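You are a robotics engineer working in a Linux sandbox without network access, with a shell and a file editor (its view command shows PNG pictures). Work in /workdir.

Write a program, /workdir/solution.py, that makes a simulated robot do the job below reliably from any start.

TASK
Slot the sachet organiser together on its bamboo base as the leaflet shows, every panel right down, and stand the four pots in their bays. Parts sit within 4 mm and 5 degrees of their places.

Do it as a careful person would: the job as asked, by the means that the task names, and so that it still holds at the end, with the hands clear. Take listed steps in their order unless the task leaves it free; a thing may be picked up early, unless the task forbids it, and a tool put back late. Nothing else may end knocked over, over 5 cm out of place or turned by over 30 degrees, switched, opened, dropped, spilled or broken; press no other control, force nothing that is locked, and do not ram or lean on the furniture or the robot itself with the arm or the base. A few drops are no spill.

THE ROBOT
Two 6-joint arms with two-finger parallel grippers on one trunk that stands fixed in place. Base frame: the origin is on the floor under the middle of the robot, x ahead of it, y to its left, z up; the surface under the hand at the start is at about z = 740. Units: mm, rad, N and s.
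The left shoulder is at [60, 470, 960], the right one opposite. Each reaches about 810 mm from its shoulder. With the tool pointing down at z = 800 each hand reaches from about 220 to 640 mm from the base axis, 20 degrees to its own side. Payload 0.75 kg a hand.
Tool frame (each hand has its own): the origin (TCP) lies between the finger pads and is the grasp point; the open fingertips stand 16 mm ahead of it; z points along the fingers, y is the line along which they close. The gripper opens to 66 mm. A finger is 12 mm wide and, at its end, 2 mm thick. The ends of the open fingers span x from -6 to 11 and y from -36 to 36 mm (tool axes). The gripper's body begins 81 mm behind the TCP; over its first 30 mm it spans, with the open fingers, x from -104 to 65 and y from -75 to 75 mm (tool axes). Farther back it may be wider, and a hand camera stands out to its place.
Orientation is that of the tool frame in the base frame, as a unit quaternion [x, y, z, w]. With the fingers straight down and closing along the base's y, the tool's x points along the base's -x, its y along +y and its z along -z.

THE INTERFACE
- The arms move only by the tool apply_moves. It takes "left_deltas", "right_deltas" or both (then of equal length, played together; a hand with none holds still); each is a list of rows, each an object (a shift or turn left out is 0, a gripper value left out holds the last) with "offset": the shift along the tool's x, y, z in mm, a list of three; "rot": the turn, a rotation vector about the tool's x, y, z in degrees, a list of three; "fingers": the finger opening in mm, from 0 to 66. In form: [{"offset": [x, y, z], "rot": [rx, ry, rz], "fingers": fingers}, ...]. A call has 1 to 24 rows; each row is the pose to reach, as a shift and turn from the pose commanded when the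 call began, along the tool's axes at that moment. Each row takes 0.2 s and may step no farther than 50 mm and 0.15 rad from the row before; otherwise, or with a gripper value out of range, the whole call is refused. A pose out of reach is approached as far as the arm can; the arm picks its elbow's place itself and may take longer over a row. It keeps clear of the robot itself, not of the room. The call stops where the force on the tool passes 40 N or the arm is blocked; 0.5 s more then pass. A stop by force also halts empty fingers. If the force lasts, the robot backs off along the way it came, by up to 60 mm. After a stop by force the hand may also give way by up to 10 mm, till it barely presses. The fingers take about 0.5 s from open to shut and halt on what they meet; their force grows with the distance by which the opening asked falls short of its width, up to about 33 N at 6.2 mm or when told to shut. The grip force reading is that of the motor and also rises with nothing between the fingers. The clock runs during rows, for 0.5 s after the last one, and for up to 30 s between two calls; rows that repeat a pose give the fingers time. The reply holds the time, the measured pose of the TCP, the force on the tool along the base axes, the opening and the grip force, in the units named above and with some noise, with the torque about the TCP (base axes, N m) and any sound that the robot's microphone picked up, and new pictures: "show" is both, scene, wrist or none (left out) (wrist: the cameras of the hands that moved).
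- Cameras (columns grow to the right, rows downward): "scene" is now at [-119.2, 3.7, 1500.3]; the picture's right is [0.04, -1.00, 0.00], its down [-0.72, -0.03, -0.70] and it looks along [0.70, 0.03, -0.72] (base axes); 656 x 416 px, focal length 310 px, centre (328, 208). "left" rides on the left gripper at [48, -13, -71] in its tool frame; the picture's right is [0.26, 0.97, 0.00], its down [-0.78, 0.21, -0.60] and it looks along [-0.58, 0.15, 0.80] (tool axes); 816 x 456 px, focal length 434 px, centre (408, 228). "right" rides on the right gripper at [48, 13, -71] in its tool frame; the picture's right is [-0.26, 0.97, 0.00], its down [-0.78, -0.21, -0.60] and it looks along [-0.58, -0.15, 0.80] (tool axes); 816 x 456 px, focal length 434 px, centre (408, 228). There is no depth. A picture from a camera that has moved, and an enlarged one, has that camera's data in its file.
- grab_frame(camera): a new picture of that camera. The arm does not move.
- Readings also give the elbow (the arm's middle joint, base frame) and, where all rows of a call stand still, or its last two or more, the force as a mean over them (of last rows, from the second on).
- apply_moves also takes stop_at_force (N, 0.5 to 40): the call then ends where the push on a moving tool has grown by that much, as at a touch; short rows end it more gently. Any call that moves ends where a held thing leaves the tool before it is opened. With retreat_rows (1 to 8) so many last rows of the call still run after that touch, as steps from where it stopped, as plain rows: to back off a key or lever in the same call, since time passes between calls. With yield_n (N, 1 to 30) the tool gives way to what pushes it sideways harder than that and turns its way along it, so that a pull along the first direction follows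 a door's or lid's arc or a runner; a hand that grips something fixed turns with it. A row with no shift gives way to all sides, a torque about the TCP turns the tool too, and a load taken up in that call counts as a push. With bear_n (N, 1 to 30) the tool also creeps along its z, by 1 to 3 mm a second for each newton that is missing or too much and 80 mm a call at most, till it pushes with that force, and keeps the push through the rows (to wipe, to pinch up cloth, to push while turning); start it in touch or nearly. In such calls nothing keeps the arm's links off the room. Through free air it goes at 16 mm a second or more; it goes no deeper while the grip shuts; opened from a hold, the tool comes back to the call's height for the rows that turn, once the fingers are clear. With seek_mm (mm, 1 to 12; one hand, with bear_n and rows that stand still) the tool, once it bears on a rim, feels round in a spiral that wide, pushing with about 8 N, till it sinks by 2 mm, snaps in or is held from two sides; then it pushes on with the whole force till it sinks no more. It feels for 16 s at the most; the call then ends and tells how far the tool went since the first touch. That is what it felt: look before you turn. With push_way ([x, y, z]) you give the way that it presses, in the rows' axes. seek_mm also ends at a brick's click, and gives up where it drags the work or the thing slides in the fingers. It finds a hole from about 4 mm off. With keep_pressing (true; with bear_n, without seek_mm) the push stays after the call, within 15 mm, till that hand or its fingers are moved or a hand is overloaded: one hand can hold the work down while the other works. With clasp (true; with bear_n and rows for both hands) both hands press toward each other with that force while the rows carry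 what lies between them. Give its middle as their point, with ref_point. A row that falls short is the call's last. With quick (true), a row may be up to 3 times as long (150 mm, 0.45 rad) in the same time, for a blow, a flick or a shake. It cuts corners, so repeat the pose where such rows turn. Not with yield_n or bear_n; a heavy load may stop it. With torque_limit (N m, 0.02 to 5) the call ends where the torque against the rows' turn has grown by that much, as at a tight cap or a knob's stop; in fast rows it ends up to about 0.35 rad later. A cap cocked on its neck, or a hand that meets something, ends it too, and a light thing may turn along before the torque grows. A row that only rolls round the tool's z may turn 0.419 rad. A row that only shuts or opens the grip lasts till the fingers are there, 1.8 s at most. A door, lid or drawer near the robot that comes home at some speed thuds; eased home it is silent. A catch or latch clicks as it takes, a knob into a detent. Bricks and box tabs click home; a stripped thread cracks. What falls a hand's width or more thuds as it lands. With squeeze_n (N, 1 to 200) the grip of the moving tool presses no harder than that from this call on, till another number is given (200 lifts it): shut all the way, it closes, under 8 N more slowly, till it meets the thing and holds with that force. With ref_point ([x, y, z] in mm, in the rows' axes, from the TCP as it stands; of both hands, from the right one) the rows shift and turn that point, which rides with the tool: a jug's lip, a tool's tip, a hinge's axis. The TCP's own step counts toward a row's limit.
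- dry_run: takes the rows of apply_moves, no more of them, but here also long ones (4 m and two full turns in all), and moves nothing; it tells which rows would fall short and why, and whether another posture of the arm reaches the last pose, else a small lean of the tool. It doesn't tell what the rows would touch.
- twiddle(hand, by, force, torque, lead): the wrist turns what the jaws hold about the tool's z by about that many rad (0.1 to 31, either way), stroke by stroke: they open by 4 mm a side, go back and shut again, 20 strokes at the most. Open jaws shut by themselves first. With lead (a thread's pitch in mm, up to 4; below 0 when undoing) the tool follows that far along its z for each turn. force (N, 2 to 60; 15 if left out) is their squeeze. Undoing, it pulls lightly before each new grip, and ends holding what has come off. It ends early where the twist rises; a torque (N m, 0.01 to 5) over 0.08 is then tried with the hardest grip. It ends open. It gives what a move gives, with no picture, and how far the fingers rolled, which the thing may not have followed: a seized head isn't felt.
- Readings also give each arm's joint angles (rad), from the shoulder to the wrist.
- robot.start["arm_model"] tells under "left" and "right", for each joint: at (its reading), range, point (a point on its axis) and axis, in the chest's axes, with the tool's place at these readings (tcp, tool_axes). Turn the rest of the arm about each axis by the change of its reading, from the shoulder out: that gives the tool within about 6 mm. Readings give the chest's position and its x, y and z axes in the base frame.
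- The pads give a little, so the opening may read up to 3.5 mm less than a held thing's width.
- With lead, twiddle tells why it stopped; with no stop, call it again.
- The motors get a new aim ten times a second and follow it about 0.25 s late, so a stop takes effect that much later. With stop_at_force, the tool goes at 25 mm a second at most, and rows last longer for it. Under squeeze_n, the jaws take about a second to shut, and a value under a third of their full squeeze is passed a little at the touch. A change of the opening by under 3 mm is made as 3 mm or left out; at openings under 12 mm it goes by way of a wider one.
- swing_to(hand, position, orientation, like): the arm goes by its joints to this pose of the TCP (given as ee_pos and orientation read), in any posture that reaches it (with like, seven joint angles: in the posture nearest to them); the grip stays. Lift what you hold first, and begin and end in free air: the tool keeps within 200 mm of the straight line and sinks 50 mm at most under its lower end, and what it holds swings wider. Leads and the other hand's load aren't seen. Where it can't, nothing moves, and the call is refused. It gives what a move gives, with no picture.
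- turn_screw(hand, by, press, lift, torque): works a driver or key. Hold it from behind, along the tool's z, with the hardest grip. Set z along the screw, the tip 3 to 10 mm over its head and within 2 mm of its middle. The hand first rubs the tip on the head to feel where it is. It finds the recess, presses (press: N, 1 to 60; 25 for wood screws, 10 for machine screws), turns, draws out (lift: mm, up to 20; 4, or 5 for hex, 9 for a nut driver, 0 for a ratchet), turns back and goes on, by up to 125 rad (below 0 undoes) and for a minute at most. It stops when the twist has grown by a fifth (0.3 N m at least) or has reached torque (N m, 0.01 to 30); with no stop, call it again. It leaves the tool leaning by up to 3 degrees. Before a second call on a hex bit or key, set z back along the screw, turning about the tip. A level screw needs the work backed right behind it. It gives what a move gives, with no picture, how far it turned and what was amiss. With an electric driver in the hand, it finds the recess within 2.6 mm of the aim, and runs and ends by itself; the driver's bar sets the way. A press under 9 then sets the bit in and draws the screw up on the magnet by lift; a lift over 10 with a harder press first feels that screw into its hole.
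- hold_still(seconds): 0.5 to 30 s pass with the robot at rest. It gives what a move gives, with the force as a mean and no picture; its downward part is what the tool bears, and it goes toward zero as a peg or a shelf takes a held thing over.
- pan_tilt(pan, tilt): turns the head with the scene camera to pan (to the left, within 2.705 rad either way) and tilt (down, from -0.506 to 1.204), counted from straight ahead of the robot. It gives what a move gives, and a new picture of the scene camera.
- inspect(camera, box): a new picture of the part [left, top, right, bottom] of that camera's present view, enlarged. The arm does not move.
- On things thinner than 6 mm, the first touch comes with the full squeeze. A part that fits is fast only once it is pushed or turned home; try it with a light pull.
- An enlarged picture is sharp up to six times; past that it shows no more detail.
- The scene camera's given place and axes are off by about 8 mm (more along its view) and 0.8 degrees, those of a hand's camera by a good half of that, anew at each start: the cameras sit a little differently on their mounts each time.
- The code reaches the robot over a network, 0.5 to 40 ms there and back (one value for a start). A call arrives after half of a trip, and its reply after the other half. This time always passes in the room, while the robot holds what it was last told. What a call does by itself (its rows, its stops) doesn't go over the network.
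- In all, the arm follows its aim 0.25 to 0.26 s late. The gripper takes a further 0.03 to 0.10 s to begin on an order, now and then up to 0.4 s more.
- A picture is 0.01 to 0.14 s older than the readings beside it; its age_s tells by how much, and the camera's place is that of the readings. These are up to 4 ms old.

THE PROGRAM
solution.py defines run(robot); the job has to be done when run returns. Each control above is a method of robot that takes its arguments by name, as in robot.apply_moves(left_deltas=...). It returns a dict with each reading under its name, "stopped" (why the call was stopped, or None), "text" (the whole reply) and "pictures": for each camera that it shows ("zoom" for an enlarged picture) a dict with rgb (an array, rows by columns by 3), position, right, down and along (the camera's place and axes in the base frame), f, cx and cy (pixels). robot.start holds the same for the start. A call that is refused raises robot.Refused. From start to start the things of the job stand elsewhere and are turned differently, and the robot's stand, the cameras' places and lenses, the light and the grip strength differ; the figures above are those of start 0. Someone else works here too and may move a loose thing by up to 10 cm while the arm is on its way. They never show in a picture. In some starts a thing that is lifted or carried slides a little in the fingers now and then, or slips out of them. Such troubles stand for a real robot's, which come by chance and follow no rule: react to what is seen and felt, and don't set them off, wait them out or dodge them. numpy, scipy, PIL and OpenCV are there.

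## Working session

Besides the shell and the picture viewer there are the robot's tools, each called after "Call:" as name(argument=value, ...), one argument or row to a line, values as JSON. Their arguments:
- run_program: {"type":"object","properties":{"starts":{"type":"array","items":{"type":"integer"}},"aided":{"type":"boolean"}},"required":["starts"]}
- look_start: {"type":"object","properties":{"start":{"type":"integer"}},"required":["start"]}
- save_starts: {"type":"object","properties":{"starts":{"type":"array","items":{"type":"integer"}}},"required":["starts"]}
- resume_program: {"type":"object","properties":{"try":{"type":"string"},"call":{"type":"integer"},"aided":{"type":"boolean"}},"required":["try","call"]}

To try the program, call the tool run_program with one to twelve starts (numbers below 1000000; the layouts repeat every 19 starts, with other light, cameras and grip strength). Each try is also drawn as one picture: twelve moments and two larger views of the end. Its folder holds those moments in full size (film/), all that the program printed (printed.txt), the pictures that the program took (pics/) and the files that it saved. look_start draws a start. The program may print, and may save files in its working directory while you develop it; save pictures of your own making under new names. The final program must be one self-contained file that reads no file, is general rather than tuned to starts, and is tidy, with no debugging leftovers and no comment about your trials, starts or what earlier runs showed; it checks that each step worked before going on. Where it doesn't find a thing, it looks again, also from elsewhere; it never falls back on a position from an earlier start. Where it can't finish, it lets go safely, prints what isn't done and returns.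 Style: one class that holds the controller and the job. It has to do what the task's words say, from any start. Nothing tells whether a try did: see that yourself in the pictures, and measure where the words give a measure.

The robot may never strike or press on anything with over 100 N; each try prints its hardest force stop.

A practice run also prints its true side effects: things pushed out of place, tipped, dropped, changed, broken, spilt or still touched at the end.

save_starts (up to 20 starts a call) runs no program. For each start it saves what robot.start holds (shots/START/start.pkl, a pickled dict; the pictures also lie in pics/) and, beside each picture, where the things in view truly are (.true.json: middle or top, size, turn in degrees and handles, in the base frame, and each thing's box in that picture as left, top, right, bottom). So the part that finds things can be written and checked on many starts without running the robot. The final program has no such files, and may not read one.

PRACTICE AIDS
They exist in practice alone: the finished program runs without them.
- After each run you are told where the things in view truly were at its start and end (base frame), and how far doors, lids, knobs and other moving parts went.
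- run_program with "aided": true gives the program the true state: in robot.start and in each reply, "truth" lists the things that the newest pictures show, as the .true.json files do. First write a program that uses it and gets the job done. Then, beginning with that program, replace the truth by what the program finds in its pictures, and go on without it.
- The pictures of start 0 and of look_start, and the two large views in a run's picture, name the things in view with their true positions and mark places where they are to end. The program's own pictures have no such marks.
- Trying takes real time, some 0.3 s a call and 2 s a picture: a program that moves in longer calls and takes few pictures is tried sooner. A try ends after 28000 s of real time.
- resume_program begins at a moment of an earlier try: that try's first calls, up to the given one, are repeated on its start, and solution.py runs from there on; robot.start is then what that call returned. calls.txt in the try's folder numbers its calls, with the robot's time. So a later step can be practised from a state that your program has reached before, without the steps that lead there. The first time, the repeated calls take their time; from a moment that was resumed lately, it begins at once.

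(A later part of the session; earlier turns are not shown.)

```bash
cd /workdir; cat src/f_look.py src/g_path.py
```

```text
    # ------------------------------------------------------------------ looking

    def new_camera(self, name, parent):
        picture = self.robot.start["pictures"][name]
        camera = self.node(name, self.camera_pose(picture), parent)
        camera.lens = Record(camera=camera, f=picture["f"], centre=np.array([picture["cx"], picture["cy"]]),
                             size=np.array(np.shape(picture["rgb"])[1::-1]))
        return camera

    def snap(self, camera, points=None, margin=25.0):
        """A new view from a camera, enlarged round the points if some are given."""
        if points is None:
            self.take_reading(self.robot.grab_frame(camera=camera.name))
            return self.as_view(self.reading["pictures"][camera.name], camera)
        lens = camera.lens
        pixel, depth = self.project(lens, points)
        extent = np.ptp(pixel, axis=0) + 2 * margin * lens.f / depth.min()
        size = lens.size * np.clip((extent / lens.size).max(), 1 / 6, 1)
        corner = np.clip((pixel.min(axis=0) + pixel.max(axis=0) - size) / 2, 0, lens.size - size)
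        self.take_reading(self.robot.inspect(camera=camera.name, box=[int(v) for v in (*corner, *corner + size)]))
        return self.as_view(self.reading["pictures"]["zoom"], camera)

    def colour_maps(self, view):
        """For each colour, how much of each pixel's neighbourhood has it; the light is judged by the table."""
        chroma, light = self.chroma(view.rgb), view.rgb.mean(axis=2)
        spots = np.array(list(product(range(-250, 100, 15), range(-450, 450, 15), [0])))
        column, row = np.clip(self.project(view, transform(self.table.T, spots))[0], 0, view.size - 1).astype(int).T
        bright = light[row, column] > 0.7 * np.percentile(light[row, column], 75)
        row, column = row[bright], column[bright]
        bare = np.argsort(chroma[row, column] @ [1, -1])[len(row) // 20:len(row) // 2]
        chroma += CHROMA["table"] - np.median(chroma[row[bare], column[bare]], axis=0)
        light /= np.median(light[row[bare], column[bare]])
        distances = [np.linalg.norm(chroma - np.clip(chroma @ hue / np.dot(hue, hue), 0.75, 1.8)[..., None] * hue,
                                    axis=2) for hue in CHROMA.values()]
        masks = {name: np.argmin(distances, axis=0) == k for k, name in enumerate(CHROMA)}
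        masks["black"] = (masks["grey"] | masks["table"]) * np.clip((0.85 - light) / 0.2, 0, 1)
        masks["table"] &= light > 0.5
        return {name: cv2.GaussianBlur(mask.astype(np.float32), (0, 0), 1.2) for name, mask in masks.items()}

    def template(self, thing):
        """Points in a thing's frame, with the colour that the picture should show there, and their weight."""
        def ring(size):
            outline = np.c_[rectangle(*size), np.full(4, TABLE_Z - thing.T[2, 3])]
            return np.linspace(outline, np.roll(outline, 1, axis=0), 12, endpoint=False).reshape(-1, 3)

        if thing is self.table:
            rings = [ring(np.array(TABLE_SIZE[:2]) + margin) for margin in (-30, 30)]
            return [(points[points[:, 0] < 0], "table", weight) for points, weight in zip(rings, (1, -1))]
        family, back = self.family(thing), inverse(thing.T)
        whole = transform(back, self.outline_of(family))
        middle, extent = np.r_[0, 0, whole[:, 2].mean()], np.abs(whole[:, :2]).max(axis=0)
        groups = [(ring(2.08 * extent + 20), "table", 0.7)]
        for colour in sorted({member.shape.colour for member in family}):
            points = transform(back, self.outline_of([m for m in family if m.shape.colour == colour]))
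            points = points[np.linspace(0, len(points) - 1, 60).astype(int)]
            if colour != "black":
                points = middle + (points - middle) * np.r_[0.97 - 4 / extent, 0.9]
            groups.append((points, colour, 1.0))
        return groups

    def candidates(self, view, thing, count=3):
        """The places where the picture looks most like the thing, the likeliest first."""
        maps, template = self.colour_maps(view), self.template(thing)

        def rate(places, yaws):
            rows = []
            for yaw in yaws:
                score = 0
                for points, colour, weight in template:
                    world = transform(pose(z=thing.T[2, 3], yaw=yaw), points) + (places @ np.eye(2, 3))[:, None]
                    pixel = self.project(view, world)[0].astype(np.float32) - 0.5
                    score = score + weight * cv2.remap(maps[colour], pixel, None, cv2.INTER_LINEAR).mean(axis=1)
                rows.append(np.c_[places, np.full(len(places), yaw), score])
            return np.vstack(rows)

        turn = 15 if thing is self.table else 45 if thing in self.pots else 60
        span = np.array([250, 250]) if thing is self.table else np.array(TABLE_SIZE[:2]) / 2 - 20
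        places = transform(self.table.T, list(product(*(np.arange(-s, s, 14) for s in span), [0])))[:, :2]
        for other in self.things:
            if self.stands_on_table(other) and other is not thing:
                places = places[self.distance_to(other.T, other.shape, places) > 20]
        rated, found = rate(places, heading(thing.T) + np.arange(-turn, turn, 10)), []
        for _ in range(count):
            best = rated[np.argmax(rated[:, 3])]
            rated = rated[np.linalg.norm(rated[:, :2] - best[:2], axis=1) > 40]
            fine = rate(best[:2] + np.mgrid[-15:16:3, -15:16:3].reshape(2, -1).T, best[2] + np.arange(-24, 25, 3))
            found.append(fine[np.argmax(fine[:, 3])])
        return [pose(x, y, thing.T[2, 3], yaw) for x, y, yaw, _ in sorted(found, key=lambda f: -f[3])]

    @staticmethod
    def distance_to(T, shape, points):
        """How far points lie, seen from above, from the footprint of a board or pot placed at T."""
        local = (points[:, :2] - T[:2, 3]) @ T[:2, :2]
        return np.linalg.norm(np.maximum(np.abs(local) - shape.high[:2], 0), axis=1)

    @staticmethod
    def agreement(result, things):
        """The share of the things' edges that were found where the model has them; none if too few are in view."""
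        seen = [result.seen[thing] for thing in things]
        count = sum(s.count for s in seen)
        return sum(s.share * s.count for s in seen) / count if count >= 30 else 0.0

    def find(self, thing):
        """Finds a thing that stands on the table, at its known place or elsewhere; returns its close view, or None.

        A board's slots repeat, so a place that fits only fairly well is compared with the other likely ones.
        """
        def guesses():
            if thing in self.things:
                yield thing.T, (0,), spread(2, 2, yaw=1)
            yaws, doubt = ((0, 22, -22, 45), 6) if thing in self.pots else ((0,), 3)
            for T in self.candidates(self.snap(self.head), thing):
                yield T, yaws, spread(6, 6, yaw=doubt)

        family, best = self.family(thing), Record(share=0.5, T=thing.T, view=None)
        for T, turns, basis in guesses():
            thing.T = T
            view = self.snap(self.head, self.outline_of(family))
            share = self.agreement(self.best_fit([view], family, basis, [T @ pose(yaw=a) for a in turns]), family)
            if share > best.share:
                best = Record(share=share, T=thing.T, view=view)
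            thing.T = best.T
            if best.share > 0.75:
                break
        if best.view:
            self.things += [member for member in family if member not in self.things]
        return best.view

    def survey(self):
        """Finds the table and all on it, and calibrates the head's camera by them."""
        roots = self.boards + self.pots
        for pan, tilt in ((0.08, 0.82), (0.25, 0.75), (-0.1, 0.9)):
            self.take_reading(self.robot.pan_tilt(pan=pan, tilt=tilt))
            picture = self.reading["pictures"]["scene"]
            self.head.T, self.things = self.camera_pose(picture), []
            wide = self.as_view(picture, self.head)
            self.table.T = self.candidates(wide, self.table, 1)[0]
            self.fit([wide], [self.table], [(self.table, spread(20, 20, yaw=2)),
                                            (self.head, spread(5, 5, 12, 0.6, 0.6, 0.6))])
            views = {}
            for root in roots + roots:
                view = None if root in views else self.find(root)
                if view:
                    views[root] = view
                    free = [(thing, spread(2, 2, yaw=1)) for thing in [self.table, *views]]
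                    self.fit([wide, *views.values()], [self.table, *self.things],
                             free + [(self.head, spread(2, 2, 4, 0.2, 0.2, 0.2))], 3)
            if len(views) == len(roots):
                return
        raise Trouble("cannot find the " + ", ".join(root.name for root in roots if root not in views))

    # ------------------------------------------------------------------ calibrating an arm

    def viewpoint(self, hand, target, yaw, tilt, height):
        """A tool pose at this height from which the hand's camera sees the target just beyond the fingertips."""
        T = downward(z=height, yaw=yaw, tilt=tilt)
        camera = T @ hand.camera.T
        ray = camera[:3, :3] @ [0, -0.2, 1]
        offset = target - camera[:3, 3]
        return self.within_reach(hand, shifted(T, offset - ray * offset[2] / ray[2]))

    @staticmethod
    def within_reach(hand, T):
        """The pose, drawn toward the shoulder if the arm would have to stretch for it."""
        wrist = transform(T, hand.wrist) - hand.shoulder
        room = np.sqrt(max(EASY_REACH ** 2 - wrist[2] ** 2, 0)) / np.linalg.norm(wrist[:2])
        return shifted(T, np.r_[wrist[:2] * min(room - 1, 0), 0])

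    def calibrate_camera(self, hand):
        """Finds where the camera sits on the hand from the outline of the fingers."""
        views = []
        for opening in (24, OPEN):
            self.set_fingers(hand, opening)
            views.append(self.snap(hand.camera))
            views[-1].extra = [self.node("finger", pose(y=side * hand.gap / 2), hand.tool, self.finger_shape(side))
                               for side in (1, -1)]
        before = hand.camera.T
        result = self.fit(views, [], [(hand.camera, spread(3.5, 3.5, 5, 0.3, 0.3, 0.3))], 100)
        if self.agreement(result, result.seen) < 0.7:
            hand.camera.T = before
        return hand.camera.T is not before

    def calibrate(self, hand, holder):
        """Finds the errors of an arm's readings from pictures of the things in several postures."""
        sightings, camera_known = [], False
        for thing, swing, tilt in ((self.base, 0, 20), (self.base, 35, 10), (self.base, -35, 25), (self.base, 10, 0),
                                   (holder, 25, 0), (holder, -25, 25), (holder, -60, 10)):
            target = thing.T[:3, 3]
            yaw = bearing(target - hand.shoulder) + swing * SIDE[hand.name]
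            self.travel(hand, self.viewpoint(hand, target, yaw, tilt, TABLE_Z + 235))
            camera_known = camera_known or self.calibrate_camera(hand)
            doubt = spread(5, 5, 3, 1.2, 1.2, 1.2) if len(sightings) > 1 else spread(12, 12, 4, 2, 2, 2.5)
            result = self.fit([self.snap(hand.camera)], [self.table, *self.things], [(hand.tool, doubt)], 150)
            if camera_known and self.agreement(result, [self.table, *self.things]) > 0.65:
                noise = result.cov[hand.tool] + spread(0.5, 0.5, 0.5, 0.08, 0.08, 0.08) ** 2
                sightings.append((hand.q, inverse(hand.tool.T), np.linalg.inv(np.linalg.cholesky(noise))))
                self.explain(hand, sightings)
        if len(sightings) < 3:
            raise Trouble(f"the {hand.name} hand's camera does not show the parts")

    def explain(self, hand, sightings):
        """Sets the arm's errors to those that best explain where its tool was seen."""
        def residuals(scaled):
            self.set_errors(hand, ARM_ERROR_MEAN + ARM_ERROR_SPREAD * scaled)
            return np.concatenate([scaled] + [weight @ to_twist(back @ self.tool_at(hand, q))
                                              for q, back, weight in sightings])

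        residuals(least_squares(residuals, np.zeros(18), loss="soft_l1", f_scale=2.0, max_nfev=15).x)
        hand.tool.T = self.tool_at(hand, hand.q)

    # ------------------------------------------------------------------ keeping clear

    @staticmethod
    def hand_hulls(opening, held=None):
        """The fingers and the body of a hand, and what it holds, as convex sets of points in the tool's frame."""
        hulls = [(np.array(part) + [0, opening / 2, 0]) * [1, side, 1] for part in FINGER_HULLS for side in (1, -1)]
        hulls += [np.array(list(product(*box)), float) for box in HAND_BOXES]
        return hulls + [transform(held.T, held.shape.corners)] if held else hulls

    def hand_points(self, opening):
        """Points all over a hand, in the tool's frame."""
        pairs = np.array([pair for hull in self.hand_hulls(opening) for pair in combinations(hull, 2)])
        return np.linspace(pairs[:, 0], pairs[:, 1], 5).reshape(-1, 3)

    @staticmethod
    def clearance(hulls, poses, obstacles):
        """For each pose, the least distance from the hulls to the table and the obstacles' points, up to 40."""
        faces = [ConvexHull(hull).equations for hull in hulls]
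        rooms = []
        for T in poses:
            corners = transform(T, np.vstack(hulls))
            rooms.append(min(40, corners[:, 2].min() - TABLE_Z))
            nearby = ((obstacles > corners.min(axis=0) - 40) & (obstacles < corners.max(axis=0) + 40)).all(axis=1)
            points = transform(inverse(T), obstacles[nearby])
            for hull, face in zip(hulls, faces):
                near = points[((points > hull.min(axis=0) - 40) & (points < hull.max(axis=0) + 40)).all(axis=1)]
                if len(near):
                    rooms[-1] = min(rooms[-1], (near @ face[:, :3].T + face[:, 3]).max(axis=1).min())
        return np.array(rooms)

    def obstacles(self, hand):
        """Points on all that the hand must not touch: the things, and the other hand."""
        other = self.hands[OTHER[hand.name]]
        return np.vstack([self.outline_of([thing for thing in self.things if thing is not hand.held]),
                          transform(other.tool.T, self.hand_points(other.gap)), np.linspace(*other.links[1:], 12)])

    def lift(self, hand, least, out=UP):
        """Draws a hand straight out by at least so much, and on till it is clear of the things or at its reach."""
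        self.relax(hand)
        poses = [shifted(hand.tool.T, distance * out) for distance in range(0, 150, 5)]
        poses = list(takewhile(lambda T: self.joints_for(hand, T) is not None, poses))
        rooms = self.clearance(self.hand_hulls(hand.gap, hand.held), poses, self.obstacles(hand))
        clear = [T for T, room in zip(poses, rooms) if room > 12 and (T - hand.tool.T)[:3, 3] @ out > least - 1]
        if poses:
            self.glide(hand, clear[0] if clear else poses[-1], pace=6)

    def get_clear(self, hand):
        """Draws a hand up or, if it is empty and that way is freer, back along its fingers."""
        def room(out):
            poses = [shifted(hand.tool.T, distance * out) for distance in (15, 30, 45, 60)]
            return self.clearance(self.hand_hulls(hand.gap), poses, self.obstacles(hand)).sum()

        self.lift(hand, 40, UP if hand.held else max(UP, -hand.tool.T[:3, 2], key=room))

    def hazard(self, part, poses):
        """How much of a part's way through these tool poses lies high up and near the table's edge."""
        corners = np.array([transform(T @ part.T, part.shape.corners) for T in poses])
        track = np.c_[corners.mean(axis=1)[:, :2], corners[..., 2].min(axis=1)]
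        points = np.linspace(track[:-1], track[1:], 8)
        risk = np.clip((points[..., 2] - TABLE_Z - 40) / 80, 0, 1) * np.clip(0.5 - self.inset(points) / 400, 0, 1)
        return (risk.mean(axis=0) + 0.03) @ np.linalg.norm(np.diff(track, axis=0), axis=1)

    def routes(self, hand, start, end):
        """Ways between two tool poses, as the poses that they pass: the lowest first, or with a load the safest."""
        routes = [[]]
        bends = list(product((0, 0.15, 0.35), (1, 0.85, 0.65), (0, 60, 120))) if hand.held else [(0, 1, 0)]
        for rise, (first, second, inward) in product((30, 60, 90, 120, 160, 200), bends):
            level = min(start[2, 3], end[2, 3]) + rise
            vias = [between(start, end, share) for share in (first, second)]
            routes.append([self.within_reach(hand, shifted(T, [inward, 0, max(level - T[2, 3], 0)])) for T in vias])
        return sorted(routes, key=lambda vias: self.hazard(hand.held, [start, *vias, end])) if hand.held else routes

    def travel(self, hand, T, fingers=None):
        """Takes the tool and what it holds to T, as high over the things on the way as is needed."""
        hand.correction = np.eye(4)
        start, goal = self.tool_at(hand, hand.aim), self.reachable(hand, T)
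        if np.abs(goal - hand.aim).max() < 0.03 and not hand.held:
            return
        hulls, obstacles = self.hand_hulls(max(hand.gap, fingers or 0), hand.held), self.obstacles(hand)
        at_ends, best = self.clearance(hulls, [start, T], obstacles), Record(spare=-np.inf)
        for vias in self.routes(hand, start, T):
            corners = [hand.aim] + [q for q in (self.joints_for(hand, via) for via in vias) if q is not None] + [goal]
            poses = [self.tool_at(hand, q) for a, b in zip(corners, corners[1:])
                     for q in np.linspace(a, b, 3 + int(np.abs(b - a).max() / 0.04))]
            way = np.linalg.norm(np.array(poses)[:, None, :2, 3] - [start[:2, 3], T[:2, 3]], axis=2)
            wanted = np.minimum((at_ends + 0.3 * way).min(axis=1), 28) - 3
            rooms = self.clearance(hulls, poses, obstacles)
            if (rooms - wanted).min() > best.spare:
                best = Record(spare=(rooms - wanted).min(), room=rooms.min(), corners=corners)
            if best.spare >= 0:
                break
        if best.room < min(*at_ends - 3, 6):
            raise Trouble(f"the {hand.name} hand finds no free way")
        self.follow(hand, best.corners, 24 if hand.held else 36, fingers)

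    def park(self, hand):
        """Takes a hand out of the other's way and out of the head's view."""
        self.travel(hand, downward(290, SIDE[hand.name] * 560, TABLE_Z + 380))
```

```bash
cd /workdir; cat src/h_plan.py
```

```text
    # ------------------------------------------------------------------ planning

    def seats(self, part):
        """The poses, in the base's frame, at which a part is in its place."""
        if part in self.dividers:
            return [pose((self.dividers.index(part) - 2) * PITCH, yaw=90)]
        if part in self.pots:
            x = (self.pots.index(part) - 1.5) * PITCH
            return [pose(x, PITCH / 2, yaw=yaw) for yaw in range(0, 360, 90)]
        return [pose(0, WALLS[part.name.split()[0]][1], yaw=yaw) for yaw in (0, 180)]

    def holds(self, part):
        """The usual ways to hold a part: a tool pose in its frame, the way out of it, a grip and a cost."""
        def tips_at(x, z, tilt):
            return downward(x, 0, z, 0, tilt) @ pose(z=-FINGERTIP)

        if part is self.base:
            holds = [(pose(k * PITCH, yaw=90) @ tips_at(x, 5, tilt), (tilt / 14) ** 2 + np.hypot(x, k * PITCH) / 60)
                     for k, x, tilt in product((-1.5, -0.5, 0.5, 1.5), (0, -20, -40), range(0, 45, 10))]
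        elif part in self.dividers:
            holds = [(downward(x, 0, self.divider_top(x) - 8, 0, tilt), abs(tilt - 15) / 20 + 1.5 * (x < 0))
                     for x, tilt in product((28, -28), range(5, 55, 5))]
        elif part in self.pots:
            holds = [(pose(yaw=yaw) @ tips_at(0, POT.height - 19, tilt), tilt / 30)
                     for yaw, tilt in product(range(0, 360, 90), range(0, 55, 10))]
        else:
            places = (-14, -76) if part.name == "notched wall" else (-14, -22, -31, -76)
            holds = [(pose(yaw=yaw) @ tips_at(x, part.shape.high[1] - 25, tilt), tilt / 30 + abs(x) / 20)
                     for yaw, x, tilt in product((0, 180), places, range(0, 50, 5))]
        grip = LAND_GRIP if part is self.base else POT_GRIP if part in self.pots else FACE_GRIP
        return [Record(T=T, out=UP, grip=grip, cost=cost) for T, cost in holds]

    @staticmethod
    def backed_off(hold, distance):
        """A hold's tool pose, drawn back on its way out."""
        return shifted(hold.T, distance * hold.out)

    @staticmethod
    def present_hold(hand):
        """The hold that a hand has, as the part now lies in its fingers."""
        return Record(T=inverse(hand.held.T), out=hand.hold.out, grip=hand.hold.grip, cost=0.0)

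    def holder_of(self, part):
        return next((hand for hand in self.hands.values() if hand.held is part), None)

    @staticmethod
    def dipped(depth, lean=5.0):
        """A divider's pose, from its seat, when it leans back with its tab's rear corner this deep in the groove."""
        return pose(*TAB_CORNER + [-0.5 * lean, 0, TAB[1] - depth], pitch=lean) @ pose(*-TAB_CORNER)

    def entry(self, part):
        """A part's pose, from its seat, when it hovers ready to go in."""
        if part in self.dividers:
            return self.dipped(-HOVER)
        if part in self.walls:
            return pose(z=part.shape.high[1] + HOVER)
        crowded = any(pot.parent is self.base for pot in self.pots)
        return pose(z=POT.height + 10 if crowded else WALLS["tall"][0] + HOVER)

    def strain(self, hand, poses):
        """How awkward the poses are for an arm; infinite if one is out of reach."""
        worst = 0.0
        for T in poses:
            q = self.joints_for(hand, T, PLANNED_REACH)
            if q is None or (transform(T, HAND_CORNERS)[:, ::2] < (TRUNK.front, TRUNK.top)).all(axis=1).any():
                return np.inf
            stretch = np.linalg.norm(transform(T, hand.wrist) - hand.shoulder)
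            worst = max(worst, (max(stretch - 520, 250 - stretch, 0) / 35) ** 2
                        + (q[3] / 1.2) ** 2 + (max(0.45 - q[4], 0) / 0.15) ** 2 + (q[5] / 2) ** 2)
        return worst

    def crowding(self, hold, poses, obstacles, comfort=7.0, least=1.0):
        """What it costs that the open hand comes near the obstacles; infinite if it comes too near."""
        room = self.clearance(self.hand_hulls(hold.grip.opening), poses, obstacles).min()
        return (3.5 * max(1 - room / comfort, 0)) ** 2 if room > least else np.inf

    @staticmethod
    def cheapest(ways, *extras):
        """The way that costs least with its extra costs, which are slow to work out; None if none will do."""
        best, least = None, np.inf
        for way in sorted(ways, key=lambda way: way.cost):
            for extra in extras:
                way.cost += extra(way) if way.cost < least else 0
            if way.cost < least:
                best, least = way, way.cost
        return best

    def ways_to(self, part, goals, entry, choices):
        """Those of the pairs of a hand and a hold that can bring a part to one of the goals."""
        ways, others = [], self.surface_round(part)
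        for (hand, hold), goal in product(choices, goals):
            cost = hold.cost + self.strain(hand, [goal @ hold.T, goal @ entry @ hold.T])
            if cost < np.inf and hold.T[2, 2] < -0.45:
                ways.append(Record(hand=hand, hold=hold, goal=goal,
                                   cost=cost + self.crowding(hold, [goal @ hold.T], others)))
        return [way for way in ways if way.cost < np.inf]

    def easiest_pick(self, part, ways, *extras):
        """The best of the ways to take hold of a part as it lies, or None."""
        def bycatch(way):
            jaws = np.vstack(self.hand_hulls(way.hold.grip.opening)[:2])
            return 0 if self.clearance([jaws], way.poses[:1], others)[0] > 0.5 else 30

        start, others, everything = self.place_of(part), self.surface_round(part), self.surface_of(self.things)
        ways = [way for way in ways if not way.hand.held]
        for way in ways:
            way.poses = [start @ self.backed_off(way.hold, distance) for distance in (0, 25, 50)]
            way.cost += 0.5 * self.strain(way.hand, way.poses[::2] + [shifted(way.poses[0], 50 * UP)])
            way.cost += 3 * sum(np.linalg.norm(way.poses[0][:3, 3] - point) < 12 for point in self.tried)
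        return self.cheapest(ways, bycatch, lambda way: self.crowding(way.hold, way.poses, everything), *extras)

    def plan(self, part, goals, hands, entry=pose(z=40)):
        """The easiest way for one hand to take a part from where it is to one of the goals, or None."""
        hand = self.holder_of(part)
        if hand:
            return self.cheapest(self.ways_to(part, goals, entry, [(hand, self.present_hold(hand))]))
        return self.easiest_pick(part, self.ways_to(part, goals, entry, product(hands, self.holds(part))))

    def goals_of(self, part):
        return [self.base.T @ seat for seat in self.seats(part)]

    def inset(self, points):
        """How far points lie, seen from above, inside the table's edge."""
        return (self.table.shape.high - np.abs(transform(inverse(self.table.T), points)))[..., :2].min(axis=-1)

    def base_track(self, goal):
        """Poses of the base on its straight way to a goal."""
        return [between(self.base.T, goal, share) for share in np.linspace(0, 1, 5)]

    def room_for_base(self, poses, things):
        """The least distance between the things and the base at any of these poses."""
        points = self.outline_of(things)
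        return min(self.distance_to(T, self.base.shape, points).min() for T in poses)

    def base_goal(self):
        """Where the base should stand so that the arms reach all its slots without stretching."""
        tasks = ((self.left, pose(2 * PITCH, 28, 95, 90) @ downward(tilt=22)),
                 (self.right, pose(25, PITCH, 170, 180) @ downward(tilt=25)),
                 (self.right, pose(20, -PITCH, 80, 180) @ downward(tilt=12)),
                 (self.left, pose(-PITCH / 2, PITCH / 2, 200) @ downward(tilt=50)))
        wrists = [(transform(T, hand.wrist), hand.shoulder) for hand, T in tasks]
        holders, options = [self.divider_holder, self.wall_holder], []
        for dx, dy, turn in product(range(-220, 30, 10), range(-120, 130, 10), range(-48, 24, 4)):
            T = shifted(self.base.T @ pose(yaw=turn), [dx, dy, 0])
            if abs(heading(T) + 90) < 25:
                stretch = np.array([np.linalg.norm(transform(T, wrist) - shoulder) for wrist, shoulder in wrists])
                cost = (np.maximum(stretch - 540, 0) ** 2).sum() / 400 + np.hypot(dx, dy) / 150 + abs(turn) / 30
                options.append((cost, T))
        passing, least, best = min(12, self.room_for_base([self.base.T], holders) - 2), np.inf, self.base.T
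        for cost, T in sorted(options, key=lambda option: option[0]):
            if cost < least and self.inset(transform(T, self.base.shape.corners)).min() > 8:
                room = self.room_for_base([T], holders)
                cost += (max(50 - room, 0) / 14) ** 2
                if cost < least and room > 18 and self.room_for_base(self.base_track(T), holders) > passing:
                    least, best = cost, T
        return best

    def spare_places(self, part, track, hands):
        """Free spots on the table for a part, off the base's track; first those near it and the hands."""
        places = np.array(list(product(range(200, 700, 10), range(-650, 650, 10), [TABLE_Z])))
        places = places[self.inset(places) > 42]
        taken = [self.surface_round(part)] + [transform(T, self.base.shape.skin) for T in track]
        room = KDTree(np.vstack(taken)[:, :2]).query(places[:, :2])[0]
        cost = np.linalg.norm(places - self.place_of(part)[:3, 3], axis=1) / 300
        cost += (np.maximum(105 - room, 0) / 30) ** 2
        cost += (np.maximum(120 - self.inset(places), 0) / 80) ** 2 + np.maximum(places[:, 0] - 480, 0) / 40
        for hand in hands:
            cost += (np.maximum(np.linalg.norm((places - hand.shoulder)[:, :2], axis=1) - 520, 0) / 60) ** 2
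        return [pose(*places[k]) for k in np.argsort(cost) if room[k] > 55][:120:3]

    def effort(self, hand, pot, T, rise=40.0):
        """The least cost at which a hand can hold a pot at T and above it."""
        return min(hold.cost + self.strain(hand, [T @ hold.T, T @ self.backed_off(hold, rise)])
                   for hold in self.holds(pot))

    def bay_effort(self, hand, pot, base):
        """What it costs a hand to lower a pot into its bay when the base has this pose."""
        return self.effort(hand, pot, base @ self.seats(pot)[0], POT.height)
```

```bash
cd /workdir; cat src/i_move.py src/z_job.py
```

```text
    # ------------------------------------------------------------------ checking by sight

    def look(self, cameras, points, things, free, wanted):
        """Fits the things to close views of the points, and corrects the hands that took part.

        Each of the wanted groups of things has to be confirmed, if need be with wider spreads, and no
        board may have moved so far that one slot could be taken for another.
        """
        hands = [hand for hand in self.hands.values() if hand.camera in cameras]
        views = [self.snap(camera, points) for camera in cameras]
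        loose = [(hand.tool, spread(1, 1, 1, 0.25, 0.25, 0.25)) for hand in hands]
        before = [(node, node.T) for node, _ in free + loose]
        for widen, guesses, share in ((1, 60, 0.5), (3, 150, 0.38)):
            result = self.fit(views, things, [(node, widen * basis) for node, basis in free] + loose, guesses)
            missing = [group[0].name for group in wanted if self.agreement(result, group) < share]
            missing += [node.name for node, T in before
                        if node in self.boards and np.linalg.norm((node.T - T)[:3, 3]) > 10]
            if not missing:
                for hand in hands:
                    hand.correction = hand.tool.T @ inverse(self.tool_at(hand, hand.q)) @ hand.correction
                return result
            for node, T in before:
                node.T = T
        raise Trouble(f"the {missing[0]} is not seen where it should be")

    @staticmethod
    def stands_on_table(thing):
        return thing.parent is None and thing.T[2, 2] > 1 - 1e-9

    @staticmethod
    def tumble(part, shift, turn):
        """A spread in all directions about a part's middle, as twists in its own frame."""
        twists = spread(shift, shift, shift, 2 * turn, turn, turn)
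        twists[:3] += np.cross(part.shape.middle, twists[3:].T).T
        return twists

    def freedom(self, root, shift):
        """How a thing that rides on no other may lie off its place in the model."""
        if self.stands_on_table(root):
            return spread(shift, shift, yaw=shift / 2)
        return self.tumble(root, shift, shift / 2)

    def locate(self, hand, thing):
        """Refines the place of a thing, or of the board that it is in, with the hand's camera."""
        root = thing.parent if thing.parent in self.things else thing
        family = self.family(root)
        free = [(root, self.freedom(root, 4))]
        result = self.look([hand.camera, self.head], self.outline_of(family), family, free, [family])
        if root in self.boards and len(self.tried) == 1 and self.agreement(result, [root]) < 0.68:
            raise Trouble(f"the {root.name} seems to have moved")

    def watch(self, hand):
        """Takes a hand to where it looks at the base from its own side."""
        yaws = heading(self.base.T) + 90 - SIDE[hand.name] * np.arange(65, 115, 5)
        poses = [self.viewpoint(hand, self.base.T[:3, 3], yaw, 38, TABLE_Z + 200) for yaw in yaws]
        costs = [self.strain(hand, [T]) + k / 4 for k, T in enumerate(poses)]
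        self.travel(hand, poses[np.argmin(costs)], OPEN)

    @staticmethod
    def slack_in_grip(part, *sigmas):
        """The spread of a held part about the fingers' pads, in the part's own frame."""
        return np.array([to_twist(inverse(part.T) @ from_twist(twist) @ part.T) for twist in spread(*sigmas).T]).T

    def sight(self, part):
        """Measures how a part lies over the base and in the fingers; returns how far it is above its seat."""
        panels = [other for other in self.dividers + self.walls if other.parent is self.base and other is not part]
        free = [(panel, spread(roll=0.7) if panel in self.dividers else spread(0.8)) for panel in panels]
        slack = (spread(0.7, 0.7, 2, 0.7, 0.7, 0.5) if part.parent is self.base
                 else self.slack_in_grip(part, 2.5, 0.3, 2.5, 0.5, 2, 0.4))
        round_seat = transform(self.base.T @ part.seat, rectangle(150, 130) @ np.eye(2, 3))
        self.look([self.left.camera, self.right.camera, self.head], np.vstack([self.outline_of([part]), round_seat]),
                  [self.base, part, *panels], [(self.base, spread(2, 2, yaw=1)), (part, slack), *free],
                  [[self.base], [part]])
        for panel in panels:
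            panel.T = panel.seat
        corners = part.shape.corners
        return (transform(inverse(self.base.T @ part.seat) @ self.place_of(part), corners) - corners)[:, 2].max()

    # ------------------------------------------------------------------ taking and putting

    def approach(self, way, part, distance):
        """Brings the open hand this near its hold on a part, and looks where the part is."""
        def near(distance):
            return self.place_of(part) @ self.backed_off(way.hold, distance)

        self.travel(way.hand, near(50), way.hold.grip.opening)
        self.glide(way.hand, near(distance), pace=6, fingers=way.hold.grip.opening)
        self.locate(way.hand, part)
        self.settle(way.hand, near(distance), (3, 2, 6))
        return near(0)

    @staticmethod
    def has_hold(hand):
        """Whether the fingers are as far apart as the thing that they should hold is wide."""
        return max(hand.hold.grip.width - 4, 1.5) < hand.gap < hand.hold.grip.width + 1.5

    def grip(self, way, part):
        """Closes a hand on a part, which the fingers then square up."""
        hand, hold = way.hand, way.hold
        self.tried.append((self.place_of(part) @ hold.T)[:3, 3])
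        if hold.grip is LAND_GRIP:
            T, out = self.approach(way, part, 4), self.place_of(part)[:3, :3] @ hold.out
            self.feel_for_groove(hand, shifted(T, -5 * out), (0, 0, FINGERTIP), out)
        else:
            T = self.approach(way, part, 30 if part in self.pots else 36)
            self.glide(hand, T, pace=6)
            self.settle(hand, T)
        self.set_fingers(hand, 0)
        hand.hold = hold
        if not self.has_hold(hand):
            self.open_hand(hand)
            if part in self.parts and not self.holder_of(part):
                self.lose(part)
            raise Trouble(f"the {hand.name} hand did not get hold of the {part.name}")
        self.attach(part, hand.tool)
        hand.held, hand.setbacks, self.tried = part, 0, []
        if part is not self.base:
            part.T = from_twist(to_twist(part.T @ hold.T) * [1, 0, 1, 0, 1, 0]) @ inverse(hold.T)

    def take(self, way, part):
        """Picks a part up, unless the hand has it already, and lifts it clear of what it stood in."""
        if way.hand.held is not part:
            self.grip(way, part)
            self.lift(way.hand, 40)

    def open_hand(self, hand):
        """Eases the hand's push, opens it and draws it back the way it came."""
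        hand.held = None
        self.relax(hand)
        self.set_fingers(hand, hand.gap + 3)
        self.set_fingers(hand, hand.hold.grip.opening)
        out = hand.tool.T[:3, :3] @ hand.hold.T[:3, :3].T @ hand.hold.out
        self.lift(hand, 45, UP if out[2] > 0.97 else out)

    def let_go(self, hand, parent):
        """Leaves what a hand holds where it is, riding on the parent."""
        self.attach(hand.held, parent)
        self.open_hand(hand)

    @staticmethod
    def stand_upright(thing, height):
        """Makes a thing stand level in the model, with its origin at this height."""
        thing.T = pose(*thing.T[:2, 3], height, heading(thing.T))

    def shift_pot(self, pot, hand, taker, track):
        """Stands a pot on a free part of the table, off the track and where the taker reaches it."""
        spots = []
        for place in self.spare_places(pot, track, {hand, taker}):
            goals = [place @ pose(yaw=bearing(place[:3, 3] - taker.shoulder) + yaw) for yaw in range(0, 360, 90)]
            spots += [goals] if self.effort(taker, pot, goals[0]) < 6 else []
        if not spots:
            raise Trouble(f"there is no room to stand the {pot.name} aside")
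        way = next(filter(None, (self.plan(pot, goals, [hand]) for goals in spots)), None) or self.fetch(pot, spots[0])
        hand = way.hand
        self.park(self.hands[OTHER[hand.name]])
        self.take(way, pot)
        self.travel(hand, shifted(way.goal, [0, 0, 30]) @ inverse(pot.T))
        self.glide(hand, shifted(way.goal, [0, 0, -3]) @ inverse(pot.T), pace=4)
        self.let_go(hand, None)
        self.stand_upright(pot, TABLE_Z)
        self.locate(hand, pot)

    def feel_for_groove(self, hand, entry, point, out=UP):
        """Dips a point that rides on the tool into a groove, a little to either side if it meets the rim.

        At the pose entry the point is in the groove's mouth. Returns the sideways shift at which it went in.
        """
        across = entry[:3, 1]
        for side in (0, 0.8, -0.8, 0, 1.6, -1.6):
            above = shifted(entry, side * across + 3.5 * out)
            self.glide(hand, above, pace=3)
            self.settle(hand, above, (1.2, 0.5, 2), [point], 10)
            self.glide(hand, shifted(entry, side * across - 6.5 * out), pace=1.2)
            offset = transform(hand.tool.T, point) - transform(entry, point)
            if offset @ out < -1.8:
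                return offset @ across * across
        raise Trouble(f"the {hand.name} hand does not find the groove")

    def draw_base(self, goal):
        """Slides the base to the goal with a fingertip in each of two grooves, if two are free and in reach."""
        way = self.plan(self.base, [goal], self.hands.values())
        if not way:
            return
        hand, height = way.hand, self.base.T[2, 3]
        self.park(self.hands[OTHER[hand.name]])
        self.grip(way, self.base)
        aim = goal
        for _ in range(3):
            self.glide(hand, aim @ inverse(self.base.T), pace=5)
            miss = to_twist(inverse(self.place_of(self.base)) @ goal) * [1, 1, 0, 0, 0, 1]
            if np.abs(miss * [1, 1, 0, 0, 0, 150]).max() < 3:
                break
            aim = aim @ from_twist(miss)
        self.let_go(hand, None)
        self.stand_upright(self.base, height)
        self.locate(hand, self.base)

    # ------------------------------------------------------------------ slotting together

    def tool_over(self, part, height, forward=0.0):
        """The tool pose that holds a part at this height over its seat, and so much nearer the base's front."""
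        return self.base.T @ shifted(part.seat, [0, -forward, height]) @ inverse(part.T)

    def slot_divider(self, hand, part):
        """Puts the tab's rear corner in its groove and then lowers the rest."""
        def tool(*dip):
            return self.base.T @ part.seat @ self.dipped(*dip) @ inverse(part.T)

        side = self.feel_for_groove(hand, tool(0), transform(part.T, TAB_CORNER))
        self.glide(hand, *[shifted(T, side) for T in (tool(7), tool(8, 0), tool(TAB[1] + 6, 0))], pace=2)

    def pass_ledge(self, hand, part, ledge, forward):
        """Lowers a part past a height at which it can catch, drawing back and aiming anew if it does."""
        ends = np.outer((1, -1), part.shape.high * [1, 0, 0])
        for _ in range(4):
            above = self.tool_over(part, ledge + 6, forward)
            self.glide(hand, above, pace=4)
            self.settle(hand, above, (1.2, 1.2, 4), transform(part.T, ends), 8)
            self.glide(hand, self.tool_over(part, ledge - 10, forward), pace=2.5)
            if self.sight(part) < ledge - 4:
                return
            self.relax(hand)
            self.glide(hand, shifted(hand.tool.T, [0, 0, HOVER]), pace=4)
            self.sight(part)
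        raise Trouble(f"the {part.name} catches on its way down")

    def lower_in(self, hand, part):
        """Lowers a wall or a pot straight into its place."""
        ledges = (((WALLS["tall"][0], 0.8), (WALLS["low"][0], -0.8)) if part in self.pots
                  else ((part.shape.high[1], 0), (part.shape.high[1] / 2, 0)))
        for ledge, forward in ledges:
            self.pass_ledge(hand, part, ledge, forward)
        self.glide(hand, self.tool_over(part, -4), pace=4)

    def put_in(self, part):
        """Takes a part to its place, lets go once it is seen to be down, and looks that it stays so."""
        if part not in self.things:
            raise Trouble(f"the {part.name} is not to be found")
        way = self.fetch(part, self.goals_of(part), self.entry(part))
        hand, part.seat = way.hand, inverse(self.base.T) @ way.goal
        self.watch(self.hands[OTHER[hand.name]])
        self.take(way, part)
        self.travel(hand, way.goal @ self.entry(part) @ inverse(part.T))
        self.sight(part)
        (self.slot_divider if part in self.dividers else self.lower_in)(hand, part)
        if self.sight(part) > 4:
            raise Trouble(f"the {part.name} does not go down")
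        self.let_go(hand, self.base)
        if self.sight(part) > 2.5:
            raise Trouble(f"the {part.name} is not right down")
        part.T, part.done = part.seat, True

    # ------------------------------------------------------------------ the job

    def prepare(self):
        """Finds the things and calibrates the cameras and the arms."""
        self.take_command()
        for hand in self.hands.values():
            self.park(hand)
        self.survey()
        for hand, holder in ((self.left, self.divider_holder), (self.right, self.wall_holder)):
            self.calibrate(hand, holder)
            self.park(hand)

    def arrange(self):
        """Stands the pots where they are wanted and draws the base within reach of both hands."""
        goal, hands = self.base_goal(), self.hands.values()
        track = self.base_track(goal)
        pots = [pot for pot in self.pots if pot in self.things and not pot.done]
        for pot in sorted(pots, key=lambda pot: (not self.holder_of(pot), self.room_for_base(track, [pot]))):
            standing = self.stands_on_table(pot)
            near = [hand for hand in hands if standing and self.plan(pot, [pot.T], [hand])]
            hand = min(hands, key=lambda hand: self.bay_effort(hand, pot, goal) + 5 * (hand not in near))
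            if near and hand not in near:
                self.shift_pot(pot, near[0], hand, ())
            if not standing or self.room_for_base(track, [pot]) < 25:
                self.shift_pot(pot, hand, hand, track)
        self.draw_base(goal)

    def difficulty(self, pot):
        """What it would cost to put a pot in last, between the others."""
        things = self.things
        if pot not in things:
            return 0.0
        self.things = things + [self.node(other.name, self.seats(other)[0], self.base, other.shape)
                                for other in self.pots if other is not pot]
        way, self.things = self.plan(pot, self.goals_of(pot), self.hands.values(), self.entry(pot)), things
        return way.cost if way else np.inf

    def next_part(self):
        """The part that is in hand, else the next panel, else the pot that the others would hinder most."""
        waiting = [part for part in self.parts if not part.done]
        urgent = [part for part in waiting if self.holder_of(part)]
        urgent += [part for part in waiting if part not in self.pots]
        return urgent[0] if urgent else max(waiting, key=self.difficulty, default=None)

    def take_stock(self):
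        """Takes the hands clear and finds again what has moved or fallen."""
        for hand in sorted(self.hands.values(), key=lambda hand: hand.held is not None):
            if hand.held is self.base:
                self.let_go(hand, None)
                self.stand_upright(self.base, TABLE_Z + BASE_SIZE[2])
            elif hand.held and not self.has_hold(hand):
                self.lose(hand.held)
                hand.held = None
            self.get_clear(hand)
        for hand in self.hands.values():
            hand.setbacks += 1
            if hand.held and hand.setbacks > 2:
                self.set_down(hand)
            self.park(hand)
        for root in [thing for thing in self.things if thing.parent is None]:
            before = root.T
            if not (self.stands_on_table(root) and self.find(root)) and root in self.parts:
                self.lose(root)
            if root is self.base and np.linalg.norm((root.T - before)[:3, 3]) > 15:
                self.arranged = False
        sought = [part for part in self.parts if part.missed >= SEARCHES]
        while part := next((part for part in self.parts if part not in self.things + sought), None):
            sought.append(part)
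            self.search(part)

    def set_down(self, hand):
        """Lowers what a hand holds onto a free part of the table and lets go."""
        part, others = hand.held, self.surface_round(hand.held)
        corners = transform(self.place_of(part), part.shape.corners)
        foot = np.r_[corners[:, :2].mean(axis=0), corners[:, 2].min() + 2]
        poses = [shifted(hand.tool.T, place[:3, 3] - foot) for place in self.spare_places(part, (), [hand])]
        poses = [T for T in poses if self.strain(hand, [T, shifted(T, 40 * UP)]) < np.inf] or [hand.tool.T]
        rooms = self.clearance(self.hand_hulls(OPEN, part), [shifted(T, 20 * UP) for T in poses], others)
        self.travel(hand, shifted(poses[np.argmax(rooms)], 40 * UP))
        self.glide(hand, poses[np.argmax(rooms)], pace=4)
        self.let_go(hand, None)

    def give_up(self):
        """Lets go safely and tells what is not done."""
        for hand in self.hands.values():
            with suppress(Trouble, self.robot.Refused):
                if hand.held in self.parts and self.has_hold(hand):
                    self.set_down(hand)
                elif hand.held:
                    self.let_go(hand, None)
                self.get_clear(hand)
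                self.park(hand)
        print("Not in place: " + ", ".join(part.name for part in self.parts if not part.done) + ".")

    def work(self):
        """Does what is left of the job, and looks it over with the hands clear."""
        if not self.prepared:
            self.prepare()
            self.prepared = True
        if not self.arranged:
            self.arrange()
            self.arranged = True
        while (part := self.next_part()) and part.missed < SEARCHES:
            self.put_in(part)
            if all(part.done for part in self.parts):
                self.take_stock()

    def run(self):
        """Works until the job is done; after a mishap it takes stock and goes on."""
        for mishaps in range(MISHAPS):
            try:
                if mishaps and self.prepared:
                    self.take_stock()
                self.work()
                break
            except (Trouble, ValueError, self.robot.Refused) as trouble:
                print(f"Mishap: {trouble}.")
        if all(part.done for part in self.parts):
            print("The organiser is together and the pots stand in their bays.")
        else:
            self.give_up()


def run(robot):
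    Organiser(robot).run()
```

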